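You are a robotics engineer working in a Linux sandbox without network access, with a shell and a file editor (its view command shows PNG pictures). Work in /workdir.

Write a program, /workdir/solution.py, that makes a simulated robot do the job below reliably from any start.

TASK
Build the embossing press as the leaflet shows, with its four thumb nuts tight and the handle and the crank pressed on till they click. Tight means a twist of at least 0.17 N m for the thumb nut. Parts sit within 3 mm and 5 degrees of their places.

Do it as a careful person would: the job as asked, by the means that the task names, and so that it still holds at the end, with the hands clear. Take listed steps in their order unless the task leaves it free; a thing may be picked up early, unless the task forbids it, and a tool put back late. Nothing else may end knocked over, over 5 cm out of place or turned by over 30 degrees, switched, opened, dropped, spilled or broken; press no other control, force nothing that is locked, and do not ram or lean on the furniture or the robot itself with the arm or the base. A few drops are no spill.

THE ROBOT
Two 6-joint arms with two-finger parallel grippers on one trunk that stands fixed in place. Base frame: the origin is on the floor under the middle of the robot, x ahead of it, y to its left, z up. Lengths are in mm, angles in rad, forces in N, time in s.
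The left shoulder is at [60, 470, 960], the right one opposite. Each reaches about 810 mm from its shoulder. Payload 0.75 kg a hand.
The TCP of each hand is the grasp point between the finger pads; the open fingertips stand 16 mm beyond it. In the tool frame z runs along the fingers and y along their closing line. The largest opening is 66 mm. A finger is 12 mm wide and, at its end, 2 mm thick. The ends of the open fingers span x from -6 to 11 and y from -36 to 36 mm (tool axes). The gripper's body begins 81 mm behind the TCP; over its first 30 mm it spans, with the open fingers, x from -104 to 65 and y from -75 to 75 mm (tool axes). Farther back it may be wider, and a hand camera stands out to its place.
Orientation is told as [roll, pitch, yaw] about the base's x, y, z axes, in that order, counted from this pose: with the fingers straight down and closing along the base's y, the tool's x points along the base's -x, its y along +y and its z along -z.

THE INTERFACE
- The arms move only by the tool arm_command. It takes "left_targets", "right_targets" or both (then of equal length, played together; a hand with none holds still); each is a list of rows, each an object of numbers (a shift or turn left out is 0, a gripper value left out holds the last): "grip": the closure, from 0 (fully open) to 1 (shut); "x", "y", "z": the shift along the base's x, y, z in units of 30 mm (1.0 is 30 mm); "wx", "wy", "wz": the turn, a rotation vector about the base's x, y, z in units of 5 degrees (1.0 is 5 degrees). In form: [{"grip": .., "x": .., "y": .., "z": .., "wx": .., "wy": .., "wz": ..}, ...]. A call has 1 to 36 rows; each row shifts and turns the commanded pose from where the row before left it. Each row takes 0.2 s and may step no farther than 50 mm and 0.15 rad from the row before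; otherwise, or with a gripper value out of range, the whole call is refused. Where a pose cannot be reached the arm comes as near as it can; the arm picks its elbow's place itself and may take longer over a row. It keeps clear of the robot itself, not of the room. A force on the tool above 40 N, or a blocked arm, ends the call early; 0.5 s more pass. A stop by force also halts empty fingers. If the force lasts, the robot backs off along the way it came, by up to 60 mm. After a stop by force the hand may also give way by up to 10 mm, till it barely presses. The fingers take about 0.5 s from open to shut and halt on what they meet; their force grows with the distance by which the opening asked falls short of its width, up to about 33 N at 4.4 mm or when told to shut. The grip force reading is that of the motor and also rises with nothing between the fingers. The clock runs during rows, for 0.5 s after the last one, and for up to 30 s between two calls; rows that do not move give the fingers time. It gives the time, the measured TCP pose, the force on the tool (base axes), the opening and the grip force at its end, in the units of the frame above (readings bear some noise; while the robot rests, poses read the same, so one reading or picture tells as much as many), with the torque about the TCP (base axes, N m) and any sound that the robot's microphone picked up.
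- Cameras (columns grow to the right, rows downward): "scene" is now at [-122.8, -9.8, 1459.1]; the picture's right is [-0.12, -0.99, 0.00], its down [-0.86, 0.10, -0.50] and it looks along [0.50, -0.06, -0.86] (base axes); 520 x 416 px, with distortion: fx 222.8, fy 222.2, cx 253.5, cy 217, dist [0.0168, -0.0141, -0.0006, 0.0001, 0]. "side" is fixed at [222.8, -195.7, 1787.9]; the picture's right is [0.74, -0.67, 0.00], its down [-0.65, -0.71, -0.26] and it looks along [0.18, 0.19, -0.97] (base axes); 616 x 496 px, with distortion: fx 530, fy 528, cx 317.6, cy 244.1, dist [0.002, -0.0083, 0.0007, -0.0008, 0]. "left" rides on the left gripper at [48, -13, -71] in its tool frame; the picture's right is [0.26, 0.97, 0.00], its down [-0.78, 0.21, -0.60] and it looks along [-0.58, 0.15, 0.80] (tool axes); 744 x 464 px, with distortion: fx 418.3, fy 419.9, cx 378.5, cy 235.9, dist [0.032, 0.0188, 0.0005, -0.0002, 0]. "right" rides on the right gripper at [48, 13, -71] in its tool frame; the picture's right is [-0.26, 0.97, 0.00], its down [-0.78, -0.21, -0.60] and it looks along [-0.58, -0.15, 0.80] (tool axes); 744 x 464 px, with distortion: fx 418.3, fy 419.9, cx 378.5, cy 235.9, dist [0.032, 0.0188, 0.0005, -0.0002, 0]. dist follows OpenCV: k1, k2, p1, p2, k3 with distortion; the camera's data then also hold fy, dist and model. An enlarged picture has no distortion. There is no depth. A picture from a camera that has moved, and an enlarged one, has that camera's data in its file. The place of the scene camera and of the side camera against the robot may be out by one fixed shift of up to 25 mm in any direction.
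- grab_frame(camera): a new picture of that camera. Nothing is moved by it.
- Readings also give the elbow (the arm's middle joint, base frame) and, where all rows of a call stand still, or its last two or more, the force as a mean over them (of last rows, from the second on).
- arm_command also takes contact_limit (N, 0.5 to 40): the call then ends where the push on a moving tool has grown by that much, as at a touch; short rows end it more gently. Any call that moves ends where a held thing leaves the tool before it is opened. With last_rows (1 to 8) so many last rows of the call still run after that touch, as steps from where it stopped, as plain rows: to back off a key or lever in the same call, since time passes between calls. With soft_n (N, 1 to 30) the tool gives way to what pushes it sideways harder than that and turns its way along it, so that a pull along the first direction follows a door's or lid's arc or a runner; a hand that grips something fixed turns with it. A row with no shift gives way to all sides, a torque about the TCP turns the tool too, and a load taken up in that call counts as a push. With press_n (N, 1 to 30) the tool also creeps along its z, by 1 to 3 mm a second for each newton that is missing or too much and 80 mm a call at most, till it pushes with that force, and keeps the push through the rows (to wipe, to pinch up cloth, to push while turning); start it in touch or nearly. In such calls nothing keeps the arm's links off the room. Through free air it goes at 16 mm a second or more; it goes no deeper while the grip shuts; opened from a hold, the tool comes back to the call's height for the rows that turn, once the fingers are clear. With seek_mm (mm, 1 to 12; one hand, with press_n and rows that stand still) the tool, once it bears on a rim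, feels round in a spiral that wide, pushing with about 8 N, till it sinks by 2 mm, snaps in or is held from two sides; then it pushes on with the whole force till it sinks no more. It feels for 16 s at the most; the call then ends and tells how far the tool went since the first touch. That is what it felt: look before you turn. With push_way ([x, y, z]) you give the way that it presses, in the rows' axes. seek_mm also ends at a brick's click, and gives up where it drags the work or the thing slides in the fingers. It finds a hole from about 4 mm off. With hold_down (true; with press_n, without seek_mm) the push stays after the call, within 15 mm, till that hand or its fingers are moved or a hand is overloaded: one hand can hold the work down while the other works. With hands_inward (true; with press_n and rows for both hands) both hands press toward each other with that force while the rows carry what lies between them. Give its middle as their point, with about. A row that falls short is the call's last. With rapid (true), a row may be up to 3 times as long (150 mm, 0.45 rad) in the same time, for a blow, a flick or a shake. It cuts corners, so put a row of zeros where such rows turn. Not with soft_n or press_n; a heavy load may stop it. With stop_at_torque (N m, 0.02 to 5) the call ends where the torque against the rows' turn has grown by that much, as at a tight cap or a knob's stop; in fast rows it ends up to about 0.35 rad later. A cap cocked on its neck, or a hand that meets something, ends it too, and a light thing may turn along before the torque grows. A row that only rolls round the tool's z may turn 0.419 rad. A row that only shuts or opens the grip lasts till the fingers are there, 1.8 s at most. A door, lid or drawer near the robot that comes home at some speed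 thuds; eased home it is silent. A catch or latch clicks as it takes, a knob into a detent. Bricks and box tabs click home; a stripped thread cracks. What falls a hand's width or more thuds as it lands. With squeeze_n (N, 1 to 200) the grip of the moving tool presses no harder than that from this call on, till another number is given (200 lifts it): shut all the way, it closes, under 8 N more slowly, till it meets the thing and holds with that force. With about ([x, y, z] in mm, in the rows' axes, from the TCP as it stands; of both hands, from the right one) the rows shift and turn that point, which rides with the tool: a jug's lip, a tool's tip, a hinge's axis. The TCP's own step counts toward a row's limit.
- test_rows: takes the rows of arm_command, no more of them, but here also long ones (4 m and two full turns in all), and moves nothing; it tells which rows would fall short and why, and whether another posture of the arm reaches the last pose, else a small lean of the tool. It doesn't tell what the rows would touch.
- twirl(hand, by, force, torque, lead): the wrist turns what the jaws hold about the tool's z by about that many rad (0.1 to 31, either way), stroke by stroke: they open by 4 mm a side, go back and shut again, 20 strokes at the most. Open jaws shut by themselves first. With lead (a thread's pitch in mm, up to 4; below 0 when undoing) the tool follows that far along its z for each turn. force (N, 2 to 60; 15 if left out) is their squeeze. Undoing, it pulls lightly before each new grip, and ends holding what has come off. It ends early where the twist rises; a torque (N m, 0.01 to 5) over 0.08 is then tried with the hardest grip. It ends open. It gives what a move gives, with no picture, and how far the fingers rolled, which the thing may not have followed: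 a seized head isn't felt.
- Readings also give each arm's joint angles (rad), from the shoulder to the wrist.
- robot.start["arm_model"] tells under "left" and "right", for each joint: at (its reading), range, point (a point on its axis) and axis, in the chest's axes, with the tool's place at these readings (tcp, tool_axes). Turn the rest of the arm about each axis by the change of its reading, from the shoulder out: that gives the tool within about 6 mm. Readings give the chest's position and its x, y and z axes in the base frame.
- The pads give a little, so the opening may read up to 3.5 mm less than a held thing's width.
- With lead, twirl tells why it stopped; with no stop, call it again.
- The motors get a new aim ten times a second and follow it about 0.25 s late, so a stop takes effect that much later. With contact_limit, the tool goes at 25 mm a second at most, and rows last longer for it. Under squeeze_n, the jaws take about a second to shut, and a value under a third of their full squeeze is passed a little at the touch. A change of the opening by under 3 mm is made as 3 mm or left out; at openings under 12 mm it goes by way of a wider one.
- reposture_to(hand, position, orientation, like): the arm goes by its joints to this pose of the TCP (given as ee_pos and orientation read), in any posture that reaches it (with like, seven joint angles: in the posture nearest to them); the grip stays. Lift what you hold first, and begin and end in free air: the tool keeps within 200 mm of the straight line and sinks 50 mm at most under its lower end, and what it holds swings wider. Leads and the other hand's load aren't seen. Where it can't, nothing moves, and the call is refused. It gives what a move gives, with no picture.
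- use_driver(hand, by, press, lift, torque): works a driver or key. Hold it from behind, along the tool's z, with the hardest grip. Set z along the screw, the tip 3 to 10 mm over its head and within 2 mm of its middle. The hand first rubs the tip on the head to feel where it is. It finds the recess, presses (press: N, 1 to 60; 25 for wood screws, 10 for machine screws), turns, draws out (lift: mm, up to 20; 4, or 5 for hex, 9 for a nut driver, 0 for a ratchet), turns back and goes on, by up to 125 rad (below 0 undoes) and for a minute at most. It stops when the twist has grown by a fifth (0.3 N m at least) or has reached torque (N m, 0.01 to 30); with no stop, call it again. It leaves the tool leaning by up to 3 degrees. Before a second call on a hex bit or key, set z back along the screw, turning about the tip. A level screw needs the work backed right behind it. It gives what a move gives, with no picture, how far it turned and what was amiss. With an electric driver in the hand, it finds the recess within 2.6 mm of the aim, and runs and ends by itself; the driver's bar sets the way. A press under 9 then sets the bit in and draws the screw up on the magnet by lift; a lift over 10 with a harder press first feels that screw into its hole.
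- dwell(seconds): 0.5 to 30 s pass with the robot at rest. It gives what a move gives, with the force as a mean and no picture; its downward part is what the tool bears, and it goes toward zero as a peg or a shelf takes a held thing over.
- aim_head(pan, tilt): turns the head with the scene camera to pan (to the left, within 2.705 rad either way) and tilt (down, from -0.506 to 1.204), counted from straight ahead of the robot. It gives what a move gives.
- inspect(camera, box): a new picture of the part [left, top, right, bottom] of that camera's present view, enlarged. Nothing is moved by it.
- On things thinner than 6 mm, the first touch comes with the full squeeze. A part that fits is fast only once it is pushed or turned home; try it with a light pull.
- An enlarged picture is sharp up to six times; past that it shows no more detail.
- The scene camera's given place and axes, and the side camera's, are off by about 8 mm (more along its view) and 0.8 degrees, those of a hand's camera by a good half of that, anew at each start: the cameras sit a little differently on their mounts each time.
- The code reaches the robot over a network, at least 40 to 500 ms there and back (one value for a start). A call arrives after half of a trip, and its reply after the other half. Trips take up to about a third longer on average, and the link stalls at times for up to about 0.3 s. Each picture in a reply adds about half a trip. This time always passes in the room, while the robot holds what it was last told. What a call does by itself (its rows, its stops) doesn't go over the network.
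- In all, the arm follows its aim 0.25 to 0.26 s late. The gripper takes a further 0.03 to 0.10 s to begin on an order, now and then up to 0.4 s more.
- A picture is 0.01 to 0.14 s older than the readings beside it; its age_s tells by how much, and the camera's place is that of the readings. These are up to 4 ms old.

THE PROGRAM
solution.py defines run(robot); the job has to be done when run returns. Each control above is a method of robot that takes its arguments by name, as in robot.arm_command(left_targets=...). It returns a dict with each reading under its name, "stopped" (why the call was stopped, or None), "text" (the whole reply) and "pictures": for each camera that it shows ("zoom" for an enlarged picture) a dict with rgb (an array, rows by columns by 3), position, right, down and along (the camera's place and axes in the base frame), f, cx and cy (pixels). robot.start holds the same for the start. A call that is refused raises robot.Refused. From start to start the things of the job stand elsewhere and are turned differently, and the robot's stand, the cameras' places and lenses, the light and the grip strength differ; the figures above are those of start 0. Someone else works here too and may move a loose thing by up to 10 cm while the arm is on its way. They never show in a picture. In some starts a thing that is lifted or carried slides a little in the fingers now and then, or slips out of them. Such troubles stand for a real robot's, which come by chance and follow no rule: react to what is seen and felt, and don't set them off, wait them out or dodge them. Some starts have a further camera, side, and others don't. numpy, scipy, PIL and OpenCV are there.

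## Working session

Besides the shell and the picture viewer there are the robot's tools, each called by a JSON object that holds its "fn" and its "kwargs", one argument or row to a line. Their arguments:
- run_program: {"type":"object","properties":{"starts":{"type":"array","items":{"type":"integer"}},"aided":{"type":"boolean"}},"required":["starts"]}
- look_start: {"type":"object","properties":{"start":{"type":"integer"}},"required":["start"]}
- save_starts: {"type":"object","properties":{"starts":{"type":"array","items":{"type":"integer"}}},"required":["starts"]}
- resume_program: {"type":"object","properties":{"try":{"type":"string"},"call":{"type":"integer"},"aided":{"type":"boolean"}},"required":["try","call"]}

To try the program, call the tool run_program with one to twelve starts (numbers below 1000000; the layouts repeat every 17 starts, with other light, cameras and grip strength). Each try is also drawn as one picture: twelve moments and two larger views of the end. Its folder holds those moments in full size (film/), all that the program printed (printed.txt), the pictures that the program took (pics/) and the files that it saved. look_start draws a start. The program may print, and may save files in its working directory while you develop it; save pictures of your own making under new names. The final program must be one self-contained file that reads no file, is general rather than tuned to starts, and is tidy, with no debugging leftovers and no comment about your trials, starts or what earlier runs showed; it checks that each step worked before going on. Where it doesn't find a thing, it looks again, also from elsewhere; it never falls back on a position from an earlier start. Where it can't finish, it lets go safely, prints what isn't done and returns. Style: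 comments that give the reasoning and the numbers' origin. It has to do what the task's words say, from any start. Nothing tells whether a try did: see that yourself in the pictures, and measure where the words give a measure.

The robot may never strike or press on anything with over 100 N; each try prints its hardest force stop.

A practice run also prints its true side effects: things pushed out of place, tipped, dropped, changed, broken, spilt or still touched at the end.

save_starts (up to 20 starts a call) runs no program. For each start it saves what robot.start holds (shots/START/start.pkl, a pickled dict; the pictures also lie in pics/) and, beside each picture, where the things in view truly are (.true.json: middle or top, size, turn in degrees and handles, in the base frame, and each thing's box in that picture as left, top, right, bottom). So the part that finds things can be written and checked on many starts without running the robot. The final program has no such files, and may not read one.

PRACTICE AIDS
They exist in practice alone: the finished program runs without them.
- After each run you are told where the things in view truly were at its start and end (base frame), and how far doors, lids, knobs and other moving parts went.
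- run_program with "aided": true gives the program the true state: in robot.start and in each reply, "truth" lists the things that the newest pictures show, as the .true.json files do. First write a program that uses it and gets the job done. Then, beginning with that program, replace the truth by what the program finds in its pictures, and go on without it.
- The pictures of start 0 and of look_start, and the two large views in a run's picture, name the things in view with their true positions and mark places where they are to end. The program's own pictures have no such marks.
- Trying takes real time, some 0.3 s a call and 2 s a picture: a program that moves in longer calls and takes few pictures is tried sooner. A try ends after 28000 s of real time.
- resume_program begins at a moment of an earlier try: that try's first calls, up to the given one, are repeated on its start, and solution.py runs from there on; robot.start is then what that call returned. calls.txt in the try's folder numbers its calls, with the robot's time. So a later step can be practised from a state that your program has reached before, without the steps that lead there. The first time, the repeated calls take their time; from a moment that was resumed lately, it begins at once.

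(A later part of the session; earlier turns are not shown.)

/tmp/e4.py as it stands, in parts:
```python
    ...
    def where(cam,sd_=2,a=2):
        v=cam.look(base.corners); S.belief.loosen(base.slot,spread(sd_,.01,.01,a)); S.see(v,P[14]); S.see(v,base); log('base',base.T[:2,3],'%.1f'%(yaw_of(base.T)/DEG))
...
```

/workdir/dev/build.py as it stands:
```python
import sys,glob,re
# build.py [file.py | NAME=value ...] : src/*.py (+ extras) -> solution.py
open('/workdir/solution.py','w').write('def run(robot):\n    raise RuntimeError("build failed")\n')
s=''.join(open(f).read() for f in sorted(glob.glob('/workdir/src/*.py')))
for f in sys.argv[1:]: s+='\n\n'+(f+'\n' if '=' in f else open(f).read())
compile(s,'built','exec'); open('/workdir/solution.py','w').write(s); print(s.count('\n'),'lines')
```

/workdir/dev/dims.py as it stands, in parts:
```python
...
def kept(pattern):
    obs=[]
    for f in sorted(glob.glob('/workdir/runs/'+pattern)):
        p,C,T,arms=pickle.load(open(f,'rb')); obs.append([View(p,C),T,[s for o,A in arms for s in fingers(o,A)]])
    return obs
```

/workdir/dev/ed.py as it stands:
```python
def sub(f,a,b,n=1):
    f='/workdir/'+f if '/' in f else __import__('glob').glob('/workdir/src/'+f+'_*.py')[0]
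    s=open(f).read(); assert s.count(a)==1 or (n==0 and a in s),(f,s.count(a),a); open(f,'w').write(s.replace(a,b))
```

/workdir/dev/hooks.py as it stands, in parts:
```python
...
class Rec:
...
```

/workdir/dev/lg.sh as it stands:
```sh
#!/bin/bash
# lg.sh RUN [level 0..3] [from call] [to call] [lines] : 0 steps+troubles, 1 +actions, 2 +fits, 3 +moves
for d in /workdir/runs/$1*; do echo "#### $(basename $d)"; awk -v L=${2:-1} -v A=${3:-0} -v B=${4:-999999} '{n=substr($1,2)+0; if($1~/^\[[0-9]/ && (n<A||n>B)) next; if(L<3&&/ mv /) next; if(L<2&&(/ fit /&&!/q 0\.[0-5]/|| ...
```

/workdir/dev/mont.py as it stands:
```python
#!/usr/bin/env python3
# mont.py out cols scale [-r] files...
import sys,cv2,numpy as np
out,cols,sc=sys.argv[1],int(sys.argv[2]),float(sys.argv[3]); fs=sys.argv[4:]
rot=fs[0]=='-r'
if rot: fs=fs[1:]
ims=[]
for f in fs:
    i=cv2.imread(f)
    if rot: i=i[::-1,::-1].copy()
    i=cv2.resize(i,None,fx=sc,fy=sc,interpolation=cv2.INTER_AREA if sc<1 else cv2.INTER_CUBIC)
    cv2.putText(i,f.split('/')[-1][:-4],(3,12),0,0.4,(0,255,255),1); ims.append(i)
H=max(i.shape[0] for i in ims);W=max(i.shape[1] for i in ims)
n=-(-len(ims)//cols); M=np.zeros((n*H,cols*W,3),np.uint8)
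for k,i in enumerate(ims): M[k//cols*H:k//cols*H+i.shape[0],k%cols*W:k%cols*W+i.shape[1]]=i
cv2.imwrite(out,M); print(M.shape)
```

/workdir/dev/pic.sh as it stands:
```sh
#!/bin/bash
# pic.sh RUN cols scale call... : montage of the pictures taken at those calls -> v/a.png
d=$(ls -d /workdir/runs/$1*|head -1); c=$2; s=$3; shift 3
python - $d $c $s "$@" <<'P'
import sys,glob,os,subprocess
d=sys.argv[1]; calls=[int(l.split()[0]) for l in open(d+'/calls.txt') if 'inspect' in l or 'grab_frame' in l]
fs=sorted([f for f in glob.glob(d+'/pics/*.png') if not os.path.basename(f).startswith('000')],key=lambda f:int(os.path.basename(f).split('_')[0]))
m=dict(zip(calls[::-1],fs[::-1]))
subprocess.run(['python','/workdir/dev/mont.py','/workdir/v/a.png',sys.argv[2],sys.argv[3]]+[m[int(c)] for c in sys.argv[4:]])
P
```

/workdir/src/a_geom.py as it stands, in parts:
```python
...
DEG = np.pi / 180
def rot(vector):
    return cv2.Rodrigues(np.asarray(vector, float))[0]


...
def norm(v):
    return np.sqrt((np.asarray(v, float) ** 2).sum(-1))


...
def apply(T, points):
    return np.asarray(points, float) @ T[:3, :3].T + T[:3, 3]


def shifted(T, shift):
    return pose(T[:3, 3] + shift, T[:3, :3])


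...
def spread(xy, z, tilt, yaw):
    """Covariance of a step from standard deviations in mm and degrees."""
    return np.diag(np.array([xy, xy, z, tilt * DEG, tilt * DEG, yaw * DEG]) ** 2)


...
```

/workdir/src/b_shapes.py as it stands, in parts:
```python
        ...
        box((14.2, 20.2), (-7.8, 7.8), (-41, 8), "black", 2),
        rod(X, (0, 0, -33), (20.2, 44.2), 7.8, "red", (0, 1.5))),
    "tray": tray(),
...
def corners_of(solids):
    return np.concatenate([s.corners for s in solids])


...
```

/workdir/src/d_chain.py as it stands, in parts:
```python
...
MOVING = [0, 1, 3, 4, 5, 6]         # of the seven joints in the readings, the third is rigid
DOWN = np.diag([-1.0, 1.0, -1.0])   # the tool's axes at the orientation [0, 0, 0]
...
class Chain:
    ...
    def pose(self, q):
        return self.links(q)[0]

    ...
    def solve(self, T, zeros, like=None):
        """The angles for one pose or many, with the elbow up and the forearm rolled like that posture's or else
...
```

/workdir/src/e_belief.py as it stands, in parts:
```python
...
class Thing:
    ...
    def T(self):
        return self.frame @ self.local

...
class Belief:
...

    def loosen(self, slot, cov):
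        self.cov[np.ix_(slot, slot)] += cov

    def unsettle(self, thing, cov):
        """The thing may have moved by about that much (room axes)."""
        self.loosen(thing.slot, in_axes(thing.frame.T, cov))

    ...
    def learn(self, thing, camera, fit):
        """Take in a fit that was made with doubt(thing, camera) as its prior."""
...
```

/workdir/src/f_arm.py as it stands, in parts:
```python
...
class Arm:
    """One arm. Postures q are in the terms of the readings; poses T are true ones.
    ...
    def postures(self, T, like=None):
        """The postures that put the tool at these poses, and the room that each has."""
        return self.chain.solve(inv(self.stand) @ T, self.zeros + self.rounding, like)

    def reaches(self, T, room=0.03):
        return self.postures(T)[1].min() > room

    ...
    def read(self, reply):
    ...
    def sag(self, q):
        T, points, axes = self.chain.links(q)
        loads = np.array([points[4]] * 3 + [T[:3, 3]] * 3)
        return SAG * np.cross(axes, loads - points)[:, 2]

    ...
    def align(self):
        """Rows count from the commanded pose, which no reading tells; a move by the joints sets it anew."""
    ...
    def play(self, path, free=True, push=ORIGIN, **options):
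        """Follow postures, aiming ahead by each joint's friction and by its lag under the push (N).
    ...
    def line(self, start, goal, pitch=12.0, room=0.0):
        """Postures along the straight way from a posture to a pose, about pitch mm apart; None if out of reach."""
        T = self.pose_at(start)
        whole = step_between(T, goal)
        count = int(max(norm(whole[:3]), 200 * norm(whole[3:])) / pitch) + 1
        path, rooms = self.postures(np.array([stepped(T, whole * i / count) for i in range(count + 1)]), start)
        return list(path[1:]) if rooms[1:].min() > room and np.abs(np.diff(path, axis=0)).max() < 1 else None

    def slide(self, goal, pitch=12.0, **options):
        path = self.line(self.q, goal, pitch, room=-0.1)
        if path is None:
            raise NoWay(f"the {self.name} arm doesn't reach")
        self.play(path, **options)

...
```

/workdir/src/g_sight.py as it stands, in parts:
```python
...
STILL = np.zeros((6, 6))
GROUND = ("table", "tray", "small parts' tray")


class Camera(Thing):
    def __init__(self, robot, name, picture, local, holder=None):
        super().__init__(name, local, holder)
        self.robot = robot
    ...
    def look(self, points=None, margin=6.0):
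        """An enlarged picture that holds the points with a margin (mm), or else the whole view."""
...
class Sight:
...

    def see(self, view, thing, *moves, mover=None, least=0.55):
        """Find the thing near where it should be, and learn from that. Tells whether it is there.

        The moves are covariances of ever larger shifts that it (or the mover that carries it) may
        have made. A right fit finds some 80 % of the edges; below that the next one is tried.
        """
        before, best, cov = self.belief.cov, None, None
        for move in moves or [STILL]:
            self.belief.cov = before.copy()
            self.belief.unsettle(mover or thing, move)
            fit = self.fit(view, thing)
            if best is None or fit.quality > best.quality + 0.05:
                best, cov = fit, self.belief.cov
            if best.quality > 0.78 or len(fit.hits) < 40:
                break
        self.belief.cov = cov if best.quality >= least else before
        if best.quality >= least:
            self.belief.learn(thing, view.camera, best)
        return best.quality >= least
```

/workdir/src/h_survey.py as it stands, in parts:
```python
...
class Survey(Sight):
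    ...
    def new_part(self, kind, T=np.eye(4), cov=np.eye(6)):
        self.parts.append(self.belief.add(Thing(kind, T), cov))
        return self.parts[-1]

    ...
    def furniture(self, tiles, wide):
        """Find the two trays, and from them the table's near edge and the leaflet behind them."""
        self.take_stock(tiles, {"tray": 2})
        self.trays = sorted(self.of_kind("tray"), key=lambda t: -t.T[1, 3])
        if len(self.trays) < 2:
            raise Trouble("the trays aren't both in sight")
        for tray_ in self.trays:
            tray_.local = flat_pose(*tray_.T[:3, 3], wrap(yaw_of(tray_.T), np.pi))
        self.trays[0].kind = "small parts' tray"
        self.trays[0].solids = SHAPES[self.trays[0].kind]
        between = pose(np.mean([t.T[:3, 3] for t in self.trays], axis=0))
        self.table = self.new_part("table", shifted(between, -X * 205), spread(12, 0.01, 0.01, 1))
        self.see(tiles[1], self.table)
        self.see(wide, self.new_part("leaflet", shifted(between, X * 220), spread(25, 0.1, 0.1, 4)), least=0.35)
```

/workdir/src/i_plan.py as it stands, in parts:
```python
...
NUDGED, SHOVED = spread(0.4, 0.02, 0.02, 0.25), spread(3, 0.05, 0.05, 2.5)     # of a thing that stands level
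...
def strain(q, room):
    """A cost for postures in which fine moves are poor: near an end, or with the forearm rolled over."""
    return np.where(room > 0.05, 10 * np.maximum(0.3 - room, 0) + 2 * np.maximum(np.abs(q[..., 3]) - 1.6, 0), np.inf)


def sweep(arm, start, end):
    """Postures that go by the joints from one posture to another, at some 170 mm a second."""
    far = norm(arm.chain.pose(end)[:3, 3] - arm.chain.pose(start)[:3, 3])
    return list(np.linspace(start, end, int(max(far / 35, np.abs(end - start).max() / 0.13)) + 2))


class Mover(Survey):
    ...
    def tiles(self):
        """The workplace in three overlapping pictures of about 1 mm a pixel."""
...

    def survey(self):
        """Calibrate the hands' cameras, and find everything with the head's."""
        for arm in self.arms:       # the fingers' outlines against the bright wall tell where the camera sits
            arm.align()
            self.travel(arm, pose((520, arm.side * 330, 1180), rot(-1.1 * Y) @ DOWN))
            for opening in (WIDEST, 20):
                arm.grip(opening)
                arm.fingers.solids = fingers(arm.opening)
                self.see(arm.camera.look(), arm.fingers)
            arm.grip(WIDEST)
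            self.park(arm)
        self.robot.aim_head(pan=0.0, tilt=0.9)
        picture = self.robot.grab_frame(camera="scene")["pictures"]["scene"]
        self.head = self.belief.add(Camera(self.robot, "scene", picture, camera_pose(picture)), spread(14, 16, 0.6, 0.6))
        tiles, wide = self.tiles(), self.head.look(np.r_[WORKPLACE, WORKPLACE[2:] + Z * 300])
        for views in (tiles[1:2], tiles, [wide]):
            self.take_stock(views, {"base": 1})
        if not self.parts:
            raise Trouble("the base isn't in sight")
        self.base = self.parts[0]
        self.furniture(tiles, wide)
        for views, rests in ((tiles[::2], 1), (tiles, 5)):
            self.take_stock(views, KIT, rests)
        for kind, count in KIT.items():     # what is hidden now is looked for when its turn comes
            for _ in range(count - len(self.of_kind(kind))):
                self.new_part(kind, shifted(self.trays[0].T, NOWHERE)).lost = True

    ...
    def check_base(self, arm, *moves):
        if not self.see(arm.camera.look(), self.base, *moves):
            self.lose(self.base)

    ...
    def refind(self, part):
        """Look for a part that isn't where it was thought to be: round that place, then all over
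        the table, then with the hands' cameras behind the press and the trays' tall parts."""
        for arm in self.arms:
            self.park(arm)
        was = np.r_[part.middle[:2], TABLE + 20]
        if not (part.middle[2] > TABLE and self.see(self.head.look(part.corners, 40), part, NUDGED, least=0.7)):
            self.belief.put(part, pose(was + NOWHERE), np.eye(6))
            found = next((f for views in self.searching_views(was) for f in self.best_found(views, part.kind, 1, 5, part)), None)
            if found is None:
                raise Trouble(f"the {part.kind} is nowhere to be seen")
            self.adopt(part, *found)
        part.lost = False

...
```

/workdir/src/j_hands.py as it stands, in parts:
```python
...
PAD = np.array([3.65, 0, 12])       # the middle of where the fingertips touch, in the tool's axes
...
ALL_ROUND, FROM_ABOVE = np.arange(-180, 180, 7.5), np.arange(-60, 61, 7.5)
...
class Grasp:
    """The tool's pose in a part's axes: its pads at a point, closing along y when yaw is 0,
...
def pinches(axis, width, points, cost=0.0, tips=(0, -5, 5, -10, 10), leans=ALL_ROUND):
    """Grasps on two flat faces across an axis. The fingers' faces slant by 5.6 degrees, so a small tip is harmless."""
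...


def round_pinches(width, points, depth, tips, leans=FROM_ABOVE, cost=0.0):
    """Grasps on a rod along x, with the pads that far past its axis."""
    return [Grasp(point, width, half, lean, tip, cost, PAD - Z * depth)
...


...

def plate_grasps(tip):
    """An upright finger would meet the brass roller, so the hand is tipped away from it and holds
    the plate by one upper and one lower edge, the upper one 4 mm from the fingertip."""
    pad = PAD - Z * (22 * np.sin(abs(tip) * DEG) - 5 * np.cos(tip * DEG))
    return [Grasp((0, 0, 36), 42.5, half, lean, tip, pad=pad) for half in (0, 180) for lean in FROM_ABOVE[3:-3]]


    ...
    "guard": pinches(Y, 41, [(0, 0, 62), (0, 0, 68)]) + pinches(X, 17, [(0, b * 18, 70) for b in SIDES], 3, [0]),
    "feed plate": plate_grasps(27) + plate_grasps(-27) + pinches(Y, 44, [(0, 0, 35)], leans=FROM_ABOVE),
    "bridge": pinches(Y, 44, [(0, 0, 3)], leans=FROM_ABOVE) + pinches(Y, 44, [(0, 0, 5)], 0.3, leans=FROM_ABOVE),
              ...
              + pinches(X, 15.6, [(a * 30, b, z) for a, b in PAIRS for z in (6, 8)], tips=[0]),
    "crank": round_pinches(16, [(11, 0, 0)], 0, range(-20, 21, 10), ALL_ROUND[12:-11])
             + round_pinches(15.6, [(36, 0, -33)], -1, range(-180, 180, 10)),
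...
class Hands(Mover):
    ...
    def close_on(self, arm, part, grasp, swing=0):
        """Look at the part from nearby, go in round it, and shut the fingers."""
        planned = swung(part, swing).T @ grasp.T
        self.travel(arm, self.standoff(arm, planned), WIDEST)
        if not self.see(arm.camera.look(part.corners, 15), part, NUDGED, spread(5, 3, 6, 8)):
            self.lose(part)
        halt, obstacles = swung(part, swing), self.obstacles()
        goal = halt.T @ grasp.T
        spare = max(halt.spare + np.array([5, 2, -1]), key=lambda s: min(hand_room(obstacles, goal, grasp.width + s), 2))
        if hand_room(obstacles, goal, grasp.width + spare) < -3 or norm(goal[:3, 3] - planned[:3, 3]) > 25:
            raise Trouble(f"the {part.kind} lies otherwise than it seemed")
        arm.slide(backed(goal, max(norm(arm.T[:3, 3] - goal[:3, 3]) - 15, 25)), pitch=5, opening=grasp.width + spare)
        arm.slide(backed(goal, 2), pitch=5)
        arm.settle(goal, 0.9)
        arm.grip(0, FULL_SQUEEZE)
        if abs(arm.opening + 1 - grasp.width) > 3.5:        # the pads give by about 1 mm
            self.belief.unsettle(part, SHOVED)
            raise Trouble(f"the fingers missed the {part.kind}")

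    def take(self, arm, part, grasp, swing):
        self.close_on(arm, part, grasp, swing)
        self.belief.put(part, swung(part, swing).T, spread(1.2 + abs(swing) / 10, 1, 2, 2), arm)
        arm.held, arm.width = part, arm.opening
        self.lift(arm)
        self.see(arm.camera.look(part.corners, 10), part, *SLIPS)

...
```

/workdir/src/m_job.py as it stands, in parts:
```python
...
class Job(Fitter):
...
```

View /workdir/v/a.png

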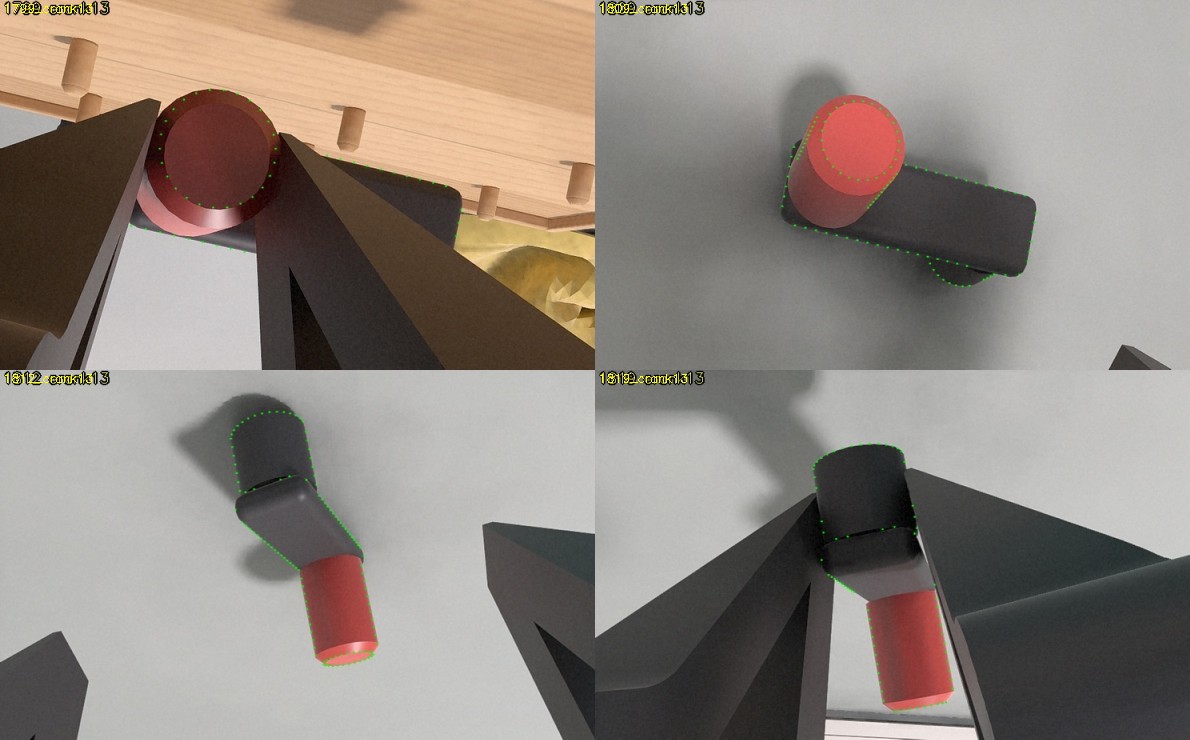

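```bash
cd /workdir && cat > /tmp/e.py <<'E'
exec(open('/workdir/dev/ed.py').read())
# --- belief snapshots
sub('e','''    def loosen(self, slot, cov):''','''    def state(self):
        return self.cov.copy(), [dict(vars(item)) for item in self.items]

    def restore(self, state):
        self.cov = state[0].copy()
        for item, values in zip(self.items, state[1]):
            vars(item).update(values)

    def loosen(self, slot, cov):''')
s=open('/workdir/src/g_sight.py').read()
s=s[:s.index('    def see(self')]+'''    def see(self, views, thing, *moves, mover=None):
        """Find the thing near where it should be, and learn from that. Tells whether it is there.

        The moves are covariances of ever larger shifts that it (or the mover that carries it) may
        have made. The next one is tried unless every view that shows enough of it fits well, and
        the outcome that the views together support best is kept.
        """
        before = after = self.belief.state()
        best = 0.0
        for move, order in itertools.product(moves or [STILL], itertools.permutations(views)):
            self.belief.restore(before)
            self.belief.unsettle(mover or thing, move)
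            expected, support, content = thing.corners, 0.0, True
            for view in order:
                fit = self.fit(view, thing)
                is_far = norm(apply(fit.T, corners_of(thing.solids)) - expected).max() > 3
                if fit.quality > min(CONVINCING.get(thing.kind, 0.73), 1 if is_far else 0.57):
                    self.belief.learn(thing, view.camera, fit)
                    support += fit.quality
                content &= fit.quality > CONVINCING.get(thing.kind, 0.73) + 0.08 or len(fit.hits) < 40
            if support > best + 0.05:
                best, after = support, self.belief.state()
            if content:
                break
        self.belief.restore(after)
        return best > 0
'''
s=s.replace('''GROUND = ("table", "tray", "small parts' tray")
''','''GROUND = ("table", "tray", "small parts' tray")
# A right fit finds about 90 % of a part's edges, and one on wood grain or on a neighbour up to 68 %.
# It takes 73 % to believe that a part has moved, or less for those whose shape is less plain.
CONVINCING = {"base": 0.62, "brass roller": 0.66, "guard": 0.68, "steel roller": 0.7, "crank": 0.7, "fingers": 0.55,
              "table": 0.55, "leaflet": 0.35}
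''')
open('/workdir/src/g_sight.py','w').write(s)
sub('h','self.see(tiles[1], self.table)','self.see(tiles[1:2], self.table)')
sub('h','self.see(wide, self.new_part("leaflet", shifted(between, X * 220), spread(25, 0.1, 0.1, 4)), least=0.35)','self.see([wide], self.new_part("leaflet", shifted(between, X * 220), spread(25, 0.1, 0.1, 4)))')
sub('g','''    def see(self, views''','''    def glance(self, camera, thing, *moves):
        return self.see([camera.look(thing.corners, 15)], thing, *moves)

    def see(self, views''')
sub('i','self.see(arm.camera.look(), arm.fingers)','self.see([arm.camera.look()], arm.fingers)')
sub('i','if not self.see(arm.camera.look(), self.base, *moves):','if not self.see([arm.camera.look()], self.base, *moves):')
sub('i','self.see(self.head.look(part.corners, 40), part, NUDGED, least=0.7)','self.glance(self.head, part, NUDGED)')
sub('j','self.see(arm.camera.look(part.corners, 15), part,','self.glance(arm.camera, part,',0)
sub('j','self.see(arm.camera.look(part.corners, 10), part,','self.glance(arm.camera, part,',0)
sub('b','7.8, "red", (0, 1.5))','7.8, "red", (0, 2.3))')
sub('j','''round_pinches(16, [(11, 0, 0)], 0, range(-20, 21, 10), ALL_ROUND[12:-11])''','''pinches(Y, 16, [(11, 0, 0)], leans=ALL_ROUND[12:-11])''')
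sub('i','''    return np.where(room > 0.05, 10 * np.maximum(0.3 - room, 0) + 2 * np.maximum(np.abs(q[..., 3]) - 1.6, 0), np.inf)''',
'''    cramped = 10 * np.maximum(0.3 - room, 0) + 40 * np.maximum(0.15 - room, 0)
    return np.where(room > 0.05, cramped + 2 * np.maximum(np.abs(q[..., 3]) - 1.6, 0), np.inf)''')
# --- feed plate
sub('j','''    """An upright finger would meet the brass roller, so the hand is tipped away from it and holds
    the plate by one upper and one lower edge, the upper one 4 mm from the fingertip."""
    pad = PAD - Z * (22 * np.sin(abs(tip) * DEG) - 5 * np.cos(tip * DEG))
    return [Grasp((0, 0, 36), 42.5, half, lean, tip, pad=pad) for half in (0, 180) for lean in FROM_ABOVE[3:-3]]''',
'''    """An upright finger would meet the brass roller, so the hand is tipped away from it, just so
    far that it shuts along the diagonal of the plate's section: that gives the plate no twist."""
    return [Grasp((0, 0, 36), 44.7, half, lean, 13 * side, pad=PAD - 2 * Z) for half in (0, 180) for lean in FROM_ABOVE[3:-3]]''')
sub('j','def plate_grasps(tip):','def plate_grasps(side):')
sub('j','plate_grasps(27) + plate_grasps(-27)','plate_grasps(1) + plate_grasps(-1)')
E
python /tmp/e.py; grep -n "self.see(" src/*.py; dev/lg.sh 043_start2 1 880 99999 40
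```

```text
src/g_sight.py:74:        return self.see([camera.look(thing.corners, 15)], thing, *moves)
src/h_survey.py:128:        self.see(tiles[1:2], self.table)
src/h_survey.py:129:        self.see([wide], self.new_part("leaflet", shifted(between, X * 220), spread(25, 0.1, 0.1, 4)))
src/i_plan.py:225:                self.see([arm.camera.look()], arm.fingers)
src/i_plan.py:254:        if not self.see([arm.camera.look()], self.base, *moves):
src/l_fit.py:63:                anchored |= self.see(view, mark, *[STILL, SHOVED][:2 - anchored], mover=self.base)
src/l_fit.py:64:            seen |= self.see(view, seat.part, STILL, *moves[1:])
src/m_job.py:78:            self.see(view, self.base, NUDGED, SHOVED)
src/m_job.py:97:        self.see(view, self.base, NUDGED, SHOVED)
src/m_job.py:98:        self.see(view, part, SLIPS[0])
#### 043_start2
[886 1385s] study True rel [1 -0.2 13.7] h 13.7 tilt 0.3 yaw -0.1 F[-1 -0 -3] w41.0
[897 1397s] study True rel [-1.6 -0.8 10.6] h 10.6 tilt 0.4 yaw 0.1 F[-1 -0 6] w41.0
[901 1401s] study True rel [0.5 -0.1 13] h 13.0 tilt 0.8 yaw 0.0 F[2 8 -2] w41.0
[904 1404s] study True rel [-2.1 0.9 10.5] h 10.5 tilt 0.3 yaw 0.3 F[-1 0 7] w40.6
[910 1410s] fit l feed plate q 0.37 n 46 d [0.2 -0.5 -0.4 0 0.1 -0.2]
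[910 1410s] fit l feed plate q 0.58 n 50 d [4.7 -8.4 13.1 -4.5 11.8 -12.8]
[910 1410s] fit r feed plate q 0.45 n 51 d [4.9 1.4 3.3 -0.7 -2.3 -0.6]
[910 1410s] fit r feed plate q 0.53 n 57 d [1.8 2.4 5.4 2.5 4.4 1.6]
[910 1410s] study True rel [1.2 -4.8 16.5] h 16.5 tilt 19.1 yaw 0.5 F[-1 -3 -2] w9.0
[922 1427s] fit l feed plate q 0.24 n 31 d [12.7 -2.3 -5 -10 -13.5 -0.1]
[922 1427s] study True rel [-1.9 -3.1 -2.1] h -2.1 tilt 4.2 yaw 0.1 F[-7 -4 3] w8.8
[922 1427s] let_go right F[-7 -4 3] w8.8
[929 1437s] fit l feed plate q 0.17 n 57 d [0.3 0.5 -0.2 0.2 -0.2 0.3]
[929 1437s] study True rel [-3.8 2.2 -4.6] h -4.6 tilt 14.2 yaw 0.0 F[2 3 -1] w66.0
[929 1437s] !! TROUBLE the feed plate doesn't sit @ mount
[935 1452s] fit l feed plate q 0.25 n 116 d [-0.3 -0.5 -0.4 -0.3 -0.6 0]
[935 1452s] fit l feed plate q 0.50 n 158 d [2.2 2 9.6 6.6 9 2.6]
[935 1452s] study True rel [-9.5 11.2 -4.7] h -4.7 tilt 9.8 yaw -1.2 F[4 5 -1] w66.0
[935 1452s] !! TROUBLE there is no way to take the feed plate @ mount>fetch
[941 1483s] fit l feed plate q 0.28 n 138 d [-0.8 -0.8 2.5 -0.1 1.2 0.2]
[941 1483s] fit l feed plate q 0.59 n 180 d [0.4 0.4 4.7 -2.7 5.3 -0.1]
[941 1483s] fit l feed plate q 0.54 n 144 d [2.2 -1.9 12 -3.1 4.6 -0.1]
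[941 1483s] study True rel [-9.2 13.5 -0.7] h -0.7 tilt 11.1 yaw -0.1 F[-1 -3 1] w66.0
[941 1483s] !! TROUBLE there is no way to take the feed plate @ mount>fetch
[941 1483s] == FAILED there is no way to take the feed plate
```

```bash
cd /workdir && dev/lg.sh 043_start2 2 850 886 40; ls runs/043_start2/o | grep -E "^08[6-8]"
```

```text
#### 043_start2
[850 1322s] fit r base q 0.81 n 90 d [0.1 0 -0 0 0 0]
[850 1322s] fit r guard q 0.88 n 113 d [0.4 -0 0.6 -0.2 -0.2 0.1]
[850 1322s] fit l base q 0.80 n 68 d [0.5 -0.1 -0.2 -0 -0 0]
[850 1322s] fit l guard q 0.78 n 95 d [-0.1 -0 0.1 0.1 -0.1 -0.1]
[850 1322s] fit l guard q 0.77 n 95 d [-0.9 -1.1 1 -0.1 0.4 0.2]
[850 1322s] fit l guard q 0.77 n 95 d [-1.2 -1.3 1.1 -0.3 0.6 0.2]
[850 1322s] study True rel [0.2 0.6 0.4] h 0.4 tilt 0.5 yaw -0.0 F[1 -2 11] w41.3
[850 1322s] let_go left F[1 -2 11] w41.3
[857 1332s] fit r base q 0.78 n 90 d [0.2 -0 0.5 0 -0 -0]
[857 1332s] fit r guard q 0.88 n 150 d [0.1 -0.4 0 -0.1 -0 -0.2]
[857 1332s] fit l base q 0.80 n 95 d [-0.3 0.1 -0.1 0 0 -0.1]
[857 1332s] fit l guard q 0.84 n 126 d [0.2 -0.1 0.2 -0.1 0 0.1]
[857 1332s] study True rel [0.2 0.5 0] h 0.0 tilt 0.1 yaw -0.1 F[-1 0 -2] w66.0
[857 1332s] == STEP 14 mount feed plate cpu 131
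[857 1332s] take feed plate10 right lean 26 sw 0 at [319.2 -303.5 765] room 9.0
[859 1342s] fit r feed plate q 0.97 n 117 d [1.2 1.3 -0.3 0.8 0.2 2.3]
[864 1350s] shut want 42.5 F[-0 -1 -0] w41.1 miss [0.7 0.9 -0.6 0.3 0.2 -0.1]
[866 1352s] fit r feed plate q 0.96 n 110 d [-1.1 0.3 -0.6 0.6 0.1 0.7]
[866 1352s] insert right lean 27
[872 1368s] fit l base q 0.78 n 105 d [-1.1 0.6 -0.7 -0.1 0.1 -0.2]
[872 1368s] fit l base q 0.80 n 104 d [0.6 1.9 0.3 -0.2 0 -0.3]
[872 1368s] fit l feed plate q 0.98 n 120 d [0.3 1 1.1 0.2 0.1 0]
[872 1368s] fit r base q 0.89 n 54 d [2 0.6 0.4 0.1 -0.3 -0.1]
[872 1368s] fit r feed plate q 0.95 n 109 d [-0.3 -0.1 -0.1 -0 -0 -0]
[872 1368s] study True rel [1.8 -2.2 110.3] h 110.3 tilt 0.4 yaw 0.4 F[-0 1 1] w41.1
[876 1375s] fit l base q 0.78 n 95 d [0.3 -0.3 -0 -0.1 -0 0.1]
[876 1375s] fit l base q 0.78 n 95 d [0.7 0.4 0.4 -0.1 -0.1 -0.1]
[876 1375s] fit l feed plate q 0.87 n 92 d [-1.2 -0.8 -0.9 -0.3 -0.3 -0.2]
[876 1375s] fit r base q 0.78 n 22 d [1.5 0.3 0.9 0.1 -0.1 -0]
[876 1375s] fit r feed plate q 0.97 n 105 d [-0 0.3 -0 0.2 0.1 -0]
[876 1375s] study True rel [2.5 -2.1 15] h 15.0 tilt 0.3 yaw -0.2 F[-1 -2 0] w41.0
[886 1385s] fit l base q 0.78 n 96 d [0 -0.1 0.1 -0 -0 0]
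[886 1385s] fit l base q 0.78 n 96 d [0.2 0.5 0.4 -0.1 -0.1 -0.3]
[886 1385s] fit l feed plate q 0.96 n 57 d [-0.5 0.1 0 0.2 -0.1 -0.3]
[886 1385s] fit r base q 0.75 n 20 d [0.4 -0 0.2 0 -0 -0.1]
[886 1385s] fit r feed plate q 0.98 n 105 d [-0.1 0.3 -0.1 0.1 0.2 0.1]
[886 1385s] study True rel [1 -0.2 13.7] h 13.7 tilt 0.3 yaw -0.1 F[-1 -0 -3] w41.0
0866_feed_plate10.jpg
0872_base0.jpg
0872_feed_plate10.jpg
0876_base0.jpg
0876_feed_plate10.jpg
0886_base0.jpg
0886_feed_plate10.jpg
```

```bash
cd /workdir && dev/lg.sh 043_start2 3 876 904 50 | grep -v " fit "; dev/pic.sh 043_start2 2 0.8 885 886 896 897
```

```text
#### 043_start2
[876 1375s] study True rel [2.5 -2.1 15] h 15.0 tilt 0.3 yaw -0.2 F[-1 -2 0] w41.0
[877 1378s] mv r 1 free [0.8 1.4 0.8 0.2 -0 -0.2] F[-4 -5 1] w41.0 tw -0.05
[878 1379s] mv r 1 free [0.3 -1.1 -3 -0.1 0.1 0.1] F[4 7 -3] w41.0 tw 0.02
[879 1380s] mv r 1 free [-0.2 -1.3 -2.3 -0.4 0.2 0] F[1 -0 -3] w41.0 tw -0.01
[880 1381s] mv r 1 free [0.2 -0.8 -0.7 -0.2 0 0] F[1 2 -3] w41.0 tw 0.05
[881 1382s] mv r 1 free [0.6 1.1 1.1 0.1 0.1 -0.1] F[-1 -1 -2] w41.0 tw 0.01
[882 1383s] mv r 1 free [1.1 1.1 1.5 0.2 -0.2 -0.2] F[2 6 -2] w41.0 tw -0.03
[883 1384s] mv r 1 free [0.4 -0.6 -1.7 -0 -0 0] F[4 7 -3] w41.0 tw -0.04
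[884 1385s] mv r 1 free [0.4 -0.6 -0.3 -0.2 0.1 0] F[-1 -0 -3] w41.0 tw -0.01
[886 1385s] study True rel [1 -0.2 13.7] h 13.7 tilt 0.3 yaw -0.1 F[-1 -0 -3] w41.0
[887 1388s] mv r 1 free [-0.2 0.5 0.6 0.2 -0.2 -0.1] F[-2 -4 -0] w41.0 tw -0.00
[888 1389s] mv r 1 free [0.1 0.5 1.2 0.1 -0.2 -0.1] F[1 2 -0] w41.0 tw 0.00
[889 1390s] mv r 1 free [0.6 1.3 1.1 0.2 -0.1 0.3] F[1 3 -1] w41.0 tw -0.02
[890 1391s] mv r 1 free [0.2 0.4 1 0.1 -0 0.1] F[1 2 0] w41.0 tw 0.01
[891 1392s] mv r 1 free [-0.3 -0.3 0.2 -0.1 0 0] F[-4 -6 -0] w41.0 tw 0.02
[892 1393s] mv r 1 free [-0 0.6 -0 0.1 -0 0.1] F[-0 -1 -1] w41.0 tw 0.01
[893 1394s] mv r 1 free [-0.3 -0.6 -0.2 -0.1 0 -0.1] F[-0 1 -2] w41.0 tw 0.01
[894 1395s] mv r 1 free [0.1 0.7 0.7 0 -0.1 -0.1] F[-2 -4 -2] w41.0 tw -0.00
[895 1397s] mv r 5 [0.8 1.7 6.4 0.2 -0.2 0.3] F[-1 -0 6] w41.0 tw 0.01
[897 1397s] study True rel [-1.6 -0.8 10.6] h 10.6 tilt 0.4 yaw 0.1 F[-1 -0 6] w41.0
[898 1400s] mv r 2 [0.3 -0.6 -1.3 -0.5 0.3 0.1] F[1 1 -3] w41.0 tw -0.01
[899 1401s] mv r 1 free [0.7 0.2 -1.4 -0.3 0.4 0.1] F[2 8 -2] w41.0 tw -0.02
[901 1401s] study True rel [0.5 -0.1 13] h 13.0 tilt 0.8 yaw 0.0 F[2 8 -2] w41.0
[902 1404s] mv r 4 [1.9 1 6 0.2 -0.5 0.6] F[-1 0 7] w40.6 tw 0.05
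[904 1404s] study True rel [-2.1 0.9 10.5] h 10.5 tilt 0.3 yaw 0.3 F[-1 0 7] w40.6
(740, 1190, 3)
```

View /workdir/v/a.png

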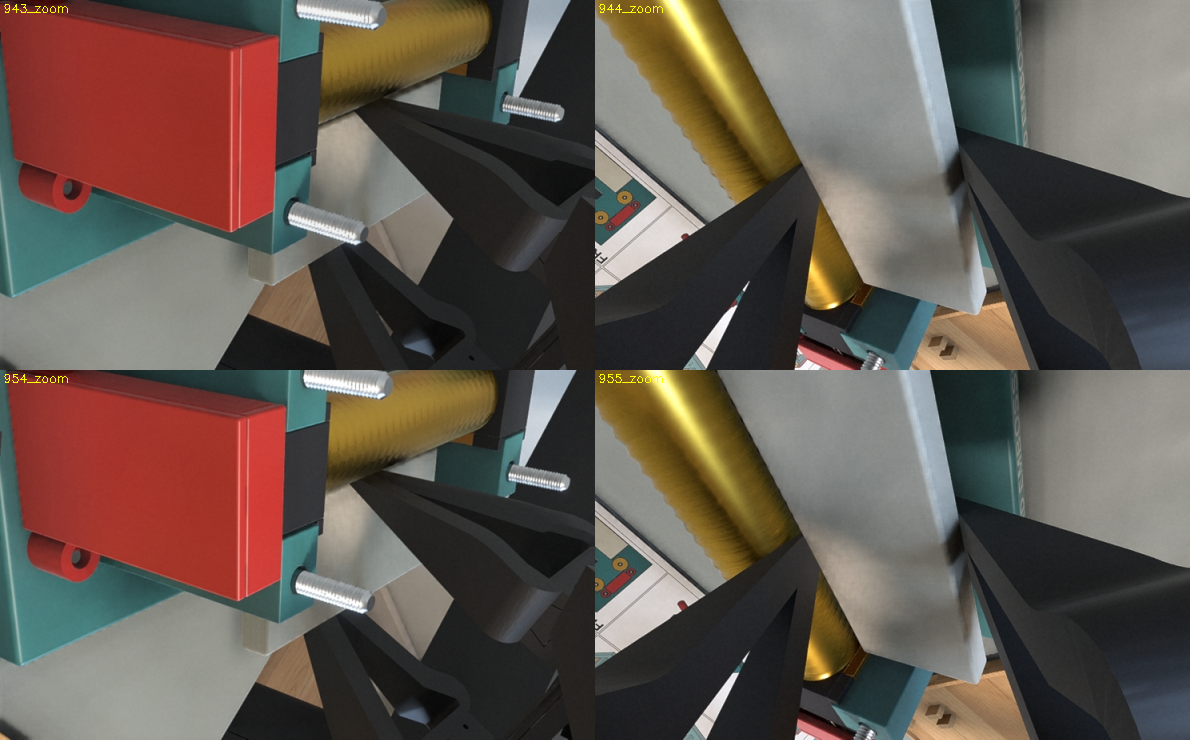

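```bash
cd /workdir; cat > dev/x_track.py <<'E'
def run(robot):
    robot = Rec(robot); job = Job(robot); D = []; rng = np.random.default_rng(1)
    _send = Arm.send
    def send(arm, aims, *a, **k):
        q0 = arm.q.copy(); _send(arm, aims, *a, **k)
        D.append(dict(arm=arm.name, tag=TAG[0], q0=q0, aims=np.array(aims), aim=arm.chain.solve(arm.aim, np.zeros(6), arm.q)[0], q=arm.q.copy(), raw=np.array(arm.reply[arm.name + '_joint angles'])[MOVING], F=arm.force, bias=arm.bias.copy(), sag=arm.sag(arm.q), goal=TAG[1], T=arm.T.copy()))
    Arm.send = send; TAG = ['', None]
    for arm in job.arms:
        arm.align(); arm.play(sweep(arm, arm.q, arm.postures(pose((300, arm.side * 400, 1080), DOWN))[0]))
    for arm in job.arms:
        for k in range(4):
            while True:
                G = pose((360 + rng.uniform(-30, 30), rng.uniform(-50, 30), 900), rot(np.r_[rng.uniform(-.35, .35, 2), 0]) @ rot(Z * rng.uniform(-1.5, 1.5)) @ DOWN)
                if arm.reaches(G, 0.25) and arm.reaches(shifted(G, Z * 70), 0.2): break
            def go(tag, h, pitch=5, free=True):
                TAG[:] = tag, shifted(G, Z * h); arm.slide(TAG[1], pitch=pitch, free=free)
            TAG[:] = 'far', shifted(G, Z * 60); arm.play(sweep(arm, arm.q, arm.postures(TAG[1])[0]))
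            go('down', 18)
            for _ in range(6): go('centre', 14)
            go('cdesc', 10, 2.5, False); go('cdesc2', 4, 2.5, False)
            go('up', 40)
            for h in range(28, 2, -2): go('creep', h)
            for _ in range(6):
                TAG[:] = 'peck', shifted(G, Z * 12)
                up = arm.line(arm.q, shifted(G, Z * 18), 3); arm.play(up + arm.line(up[-1], TAG[1], 2))
            go('pdesc', 10, 2.5, False); go('pdesc2', 4, 2.5, False)
            # raw staircase of the aims, to see each joint's law
            base = arm.q + arm.sag(arm.q)
            if k == 0:
                for s in [*range(0, 13), *range(11, -13, -1), *range(-11, 1)]:
                    TAG[:] = 'stair', G; arm.send([base + s * np.array([.7, 2, 1.5, 1, 1, 1]) * 1e-3 + [0, -.03, 0, 0, 0, 0]])
            go('up', 60, 12)
        TAG[:] = 'far', G; arm.play(sweep(arm, arm.q, arm.postures(pose((300, arm.side * 400, 1080), DOWN))[0]))
    pickle.dump(D, open('track.pkl', 'wb'))
E
python dev/build.py dev/hooks.py dev/x_track.py
```

```text
2526 lines
```

{"fn": "run_program", "kwargs": {
  "starts": [2,3,4,8]
}}

```text
start 2: the program ran to its end; ended at 509 s after 368 calls; force stops 0; side effects: none; picture: runs/044_start2/film.png
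truly, at the start (base frame, mm): press base middle [444.0, -70.0, 795.0], turned -177.0 degrees; side frame middle [553.0, 292.0, 782.0], turned -90.0 degrees; side frame middle [553.0, 234.0, 782.0], turned -90.0 degrees; bronze bearing block middle [467.0, 293.0, 760.0], turned -90.0 degrees; bronze bearing block middle [467.0, 231.0, 760.0], turned -90.0 degrees; bronze bearing block middle [450.0, 170.0, 760.0], turned -168.0 degrees; bronze bearing block middle [467.0, 107.0, 760.0], turned -90.0 degrees; pressure pad middle [401.0, 293.0, 751.0], turned -90.0 degrees; pressure pad middle [385.0, 204.0, 751.0], turned 163.0 degrees; plain steel roller middle [580.0, -401.0, 762.0], turned -1.0 degrees; ribbed brass roller middle [524.0, -391.0, 762.0], turned -1.0 degrees; feed plate middle [315.0, -305.0, 764.0], turned -132.0 degrees; feed plate middle [314.0, -454.0, 764.0], turned 33.0 degrees; gear guard middle [553.0, 170.0, 784.0], turned -90.0 degrees; top bridge middle [444.0, -394.0, 759.0], turned -91.0 degrees; thumb nut middle [339.0, 293.0, 753.0], turned -90.0 degrees
truly, at the end (base frame, mm): press base middle [444.0, -70.0, 795.0], turned -177.0 degrees; side frame middle [553.0, 292.0, 782.0], turned -90.0 degrees; side frame middle [553.0, 234.0, 782.0], turned -90.0 degrees; bronze bearing block middle [467.0, 293.0, 760.0], turned -90.0 degrees; bronze bearing block middle [467.0, 231.0, 760.0], turned -90.0 degrees; bronze bearing block middle [450.0, 170.0, 760.0], turned -168.0 degrees; bronze bearing block middle [467.0, 107.0, 760.0], turned -90.0 degrees; pressure pad middle [401.0, 293.0, 751.0], turned -90.0 degrees; pressure pad middle [385.0, 204.0, 751.0], turned 163.0 degrees; plain steel roller middle [580.0, -401.0,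 762.0], turned -1.0 degrees; ribbed brass roller middle [524.0, -391.0, 762.0], turned -1.0 degrees; feed plate middle [315.0, -305.0, 764.0], turned -132.0 degrees; feed plate middle [314.0, -454.0, 764.0], turned 33.0 degrees; gear guard middle [553.0, 170.0, 784.0], turned -90.0 degrees; top bridge middle [444.0, -394.0, 759.0], turned -91.0 degrees; thumb nut middle [339.0, 293.0, 753.0], turned -90.0 degrees

start 3: the program ran to its end; ended at 497 s after 368 calls; force stops 0; side effects: none; picture: runs/044_start3/film.png
truly, at the start (base frame, mm): press base middle [468.0, -57.0, 795.0], turned -83.0 degrees; side frame middle [547.0, 339.0, 782.0], turned -89.0 degrees; side frame middle [548.0, 281.0, 782.0], turned -89.0 degrees; bronze bearing block middle [461.0, 338.0, 760.0], turned -89.0 degrees; bronze bearing block middle [462.0, 276.0, 760.0], turned -89.0 degrees; bronze bearing block middle [472.0, 228.0, 760.0], turned 93.0 degrees; bronze bearing block middle [375.0, 86.0, 754.0], turned 44.0 degrees; pressure pad middle [395.0, 337.0, 751.0], turned -89.0 degrees; pressure pad middle [396.0, 275.0, 751.0], turned -89.0 degrees; plain steel roller middle [577.0, -330.0, 762.0], turned -1.0 degrees; ribbed brass roller middle [521.0, -319.0, 762.0], turned -1.0 degrees; feed plate middle [349.0, -257.0, 766.0], turned -91.0 degrees; feed plate middle [337.0, -453.0, 764.0], turned -57.0 degrees; gear guard middle [550.0, 217.0, 784.0], turned -89.0 degrees; top bridge middle [442.0, -321.0, 759.0], turned -91.0 degrees; thumb nut middle [333.0, 336.0, 753.0], turned -89.0 degrees
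truly, at the end (base frame, mm): press base middle [468.0, -57.0, 795.0], turned -83.0 degrees; side frame middle [547.0, 339.0, 782.0], turned -89.0 degrees; side frame middle [548.0, 281.0, 782.0], turned -89.0 degrees; bronze bearing block middle [461.0, 338.0, 760.0], turned -89.0 degrees; bronze bearing block middle [462.0, 276.0, 760.0], turned -89.0 degrees; bronze bearing block middle [472.0, 228.0, 760.0], turned 93.0 degrees; bronze bearing block middle [375.0, 86.0, 754.0], turned 44.0 degrees; pressure pad middle [395.0, 337.0, 751.0], turned -89.0 degrees; pressure pad middle [396.0, 275.0, 751.0], turned -89.0 degrees; plain steel roller middle [577.0, -330.0, 762.0], turned -1.0 degrees; ribbed brass roller middle [521.0, -319.0, 762.0], turned -1.0 degrees; feed plate middle [349.0, -257.0, 766.0], turned -91.0 degrees; feed plate middle [337.0, -453.0, 764.0], turned -57.0 degrees; gear guard middle [550.0, 217.0, 784.0], turned -89.0 degrees; top bridge middle [442.0, -321.0, 759.0], turned -91.0 degrees; thumb nut middle [333.0, 336.0, 753.0], turned -89.0 degrees

start 4: the program ran to its end; ended at 515 s after 368 calls; force stops 0; side effects: none; picture: runs/044_start4/film.png
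truly, at the start (base frame, mm): press base middle [475.0, -64.0, 795.0], turned -89.0 degrees; side frame middle [553.0, 292.0, 782.0], turned -90.0 degrees; side frame middle [553.0, 234.0, 782.0], turned -90.0 degrees; bronze bearing block middle [467.0, 293.0, 760.0], turned -90.0 degrees; bronze bearing block middle [449.0, 221.0, 760.0], turned -162.0 degrees; bronze bearing block middle [467.0, 169.0, 760.0], turned -90.0 degrees; bronze bearing block middle [372.0, 22.0, 754.0], turned 32.0 degrees; pressure pad middle [413.0, 291.0, 751.0], turned -36.0 degrees; pressure pad middle [391.0, 203.0, 751.0], turned -87.0 degrees; plain steel roller middle [576.0, -386.0, 762.0], turned 0.0 degrees; ribbed brass roller middle [520.0, -376.0, 762.0], turned 0.0 degrees; feed plate middle [302.0, -327.0, 764.0], turned -62.0 degrees; feed plate middle [328.0, -466.0, 766.0], turned -66.0 degrees; gear guard middle [553.0, 170.0, 784.0], turned -90.0 degrees; top bridge middle [441.0, -380.0, 759.0], turned -90.0 degrees; thumb nut middle [351.0, 294.0, 753.0], turned 28.0 degrees
truly, at the end (base frame, mm): press base middle [475.0, -64.0, 795.0], turned -89.0 degrees; side frame middle [553.0, 292.0, 782.0], turned -90.0 degrees; side frame middle [553.0, 234.0, 782.0], turned -90.0 degrees; bronze bearing block middle [467.0, 293.0, 760.0], turned -90.0 degrees; bronze bearing block middle [449.0, 221.0, 760.0], turned -162.0 degrees; bronze bearing block middle [467.0, 169.0, 760.0], turned -90.0 degrees; bronze bearing block middle [372.0, 22.0, 754.0], turned 32.0 degrees; pressure pad middle [413.0, 291.0, 751.0], turned -36.0 degrees; pressure pad middle [391.0, 203.0, 751.0], turned -87.0 degrees; plain steel roller middle [576.0, -386.0, 762.0], turned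 0.0 degrees; ribbed brass roller middle [520.0, -376.0, 762.0], turned 0.0 degrees; feed plate middle [302.0, -327.0, 764.0], turned -62.0 degrees; feed plate middle [328.0, -466.0, 766.0], turned -66.0 degrees; gear guard middle [553.0, 170.0, 784.0], turned -90.0 degrees; top bridge middle [441.0, -380.0, 759.0], turned -90.0 degrees; thumb nut middle [351.0, 294.0, 753.0], turned 28.0 degrees

start 8: the program ran to its end; ended at 530 s after 368 calls; force stops 0; side effects: none; picture: runs/044_start8/film.png
truly, at the start (base frame, mm): press base middle [480.0, -20.0, 795.0], turned -90.0 degrees; side frame middle [553.0, 342.0, 782.0], turned -90.0 degrees; side frame middle [553.0, 284.0, 782.0], turned -90.0 degrees; bronze bearing block middle [451.0, 353.0, 760.0], turned -33.0 degrees; bronze bearing block middle [457.0, 298.0, 760.0], turned 160.0 degrees; bronze bearing block middle [467.0, 219.0, 760.0], turned -90.0 degrees; bronze bearing block middle [375.0, 19.0, 754.0], turned 99.0 degrees; pressure pad middle [401.0, 343.0, 751.0], turned -90.0 degrees; pressure pad middle [401.0, 281.0, 751.0], turned -90.0 degrees; plain steel roller middle [577.0, -345.0, 762.0], turned -1.0 degrees; ribbed brass roller middle [522.0, -334.0, 762.0], turned -1.0 degrees; feed plate middle [349.0, -273.0, 766.0], turned -91.0 degrees; feed plate middle [282.0, -413.0, 760.0], turned 77.0 degrees; gear guard middle [553.0, 220.0, 784.0], turned -90.0 degrees; top bridge middle [442.0, -336.0, 759.0], turned -91.0 degrees; thumb nut middle [339.0, 343.0, 753.0], turned -90.0 degrees
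truly, at the end (base frame, mm): press base middle [480.0, -20.0, 795.0], turned -90.0 degrees; side frame middle [553.0, 342.0, 782.0], turned -90.0 degrees; side frame middle [553.0, 284.0, 782.0], turned -90.0 degrees; bronze bearing block middle [451.0, 353.0, 760.0], turned -33.0 degrees; bronze bearing block middle [457.0, 298.0, 760.0], turned 160.0 degrees; bronze bearing block middle [467.0, 219.0, 760.0], turned -90.0 degrees; bronze bearing block middle [375.0, 19.0, 754.0], turned 99.0 degrees; pressure pad middle [401.0, 343.0, 751.0], turned -90.0 degrees; pressure pad middle [401.0, 281.0, 751.0], turned -90.0 degrees; plain steel roller middle [577.0, -345.0, 762.0], turned -1.0 degrees; ribbed brass roller middle [522.0, -334.0, 762.0], turned -1.0 degrees; feed plate middle [349.0, -273.0, 766.0], turned -91.0 degrees; feed plate middle [282.0, -413.0, 760.0], turned 77.0 degrees; gear guard middle [553.0, 220.0, 784.0], turned -90.0 degrees; top bridge middle [442.0, -336.0, 759.0], turned -91.0 degrees; thumb nut middle [339.0, 343.0, 753.0], turned -90.0 degrees
```

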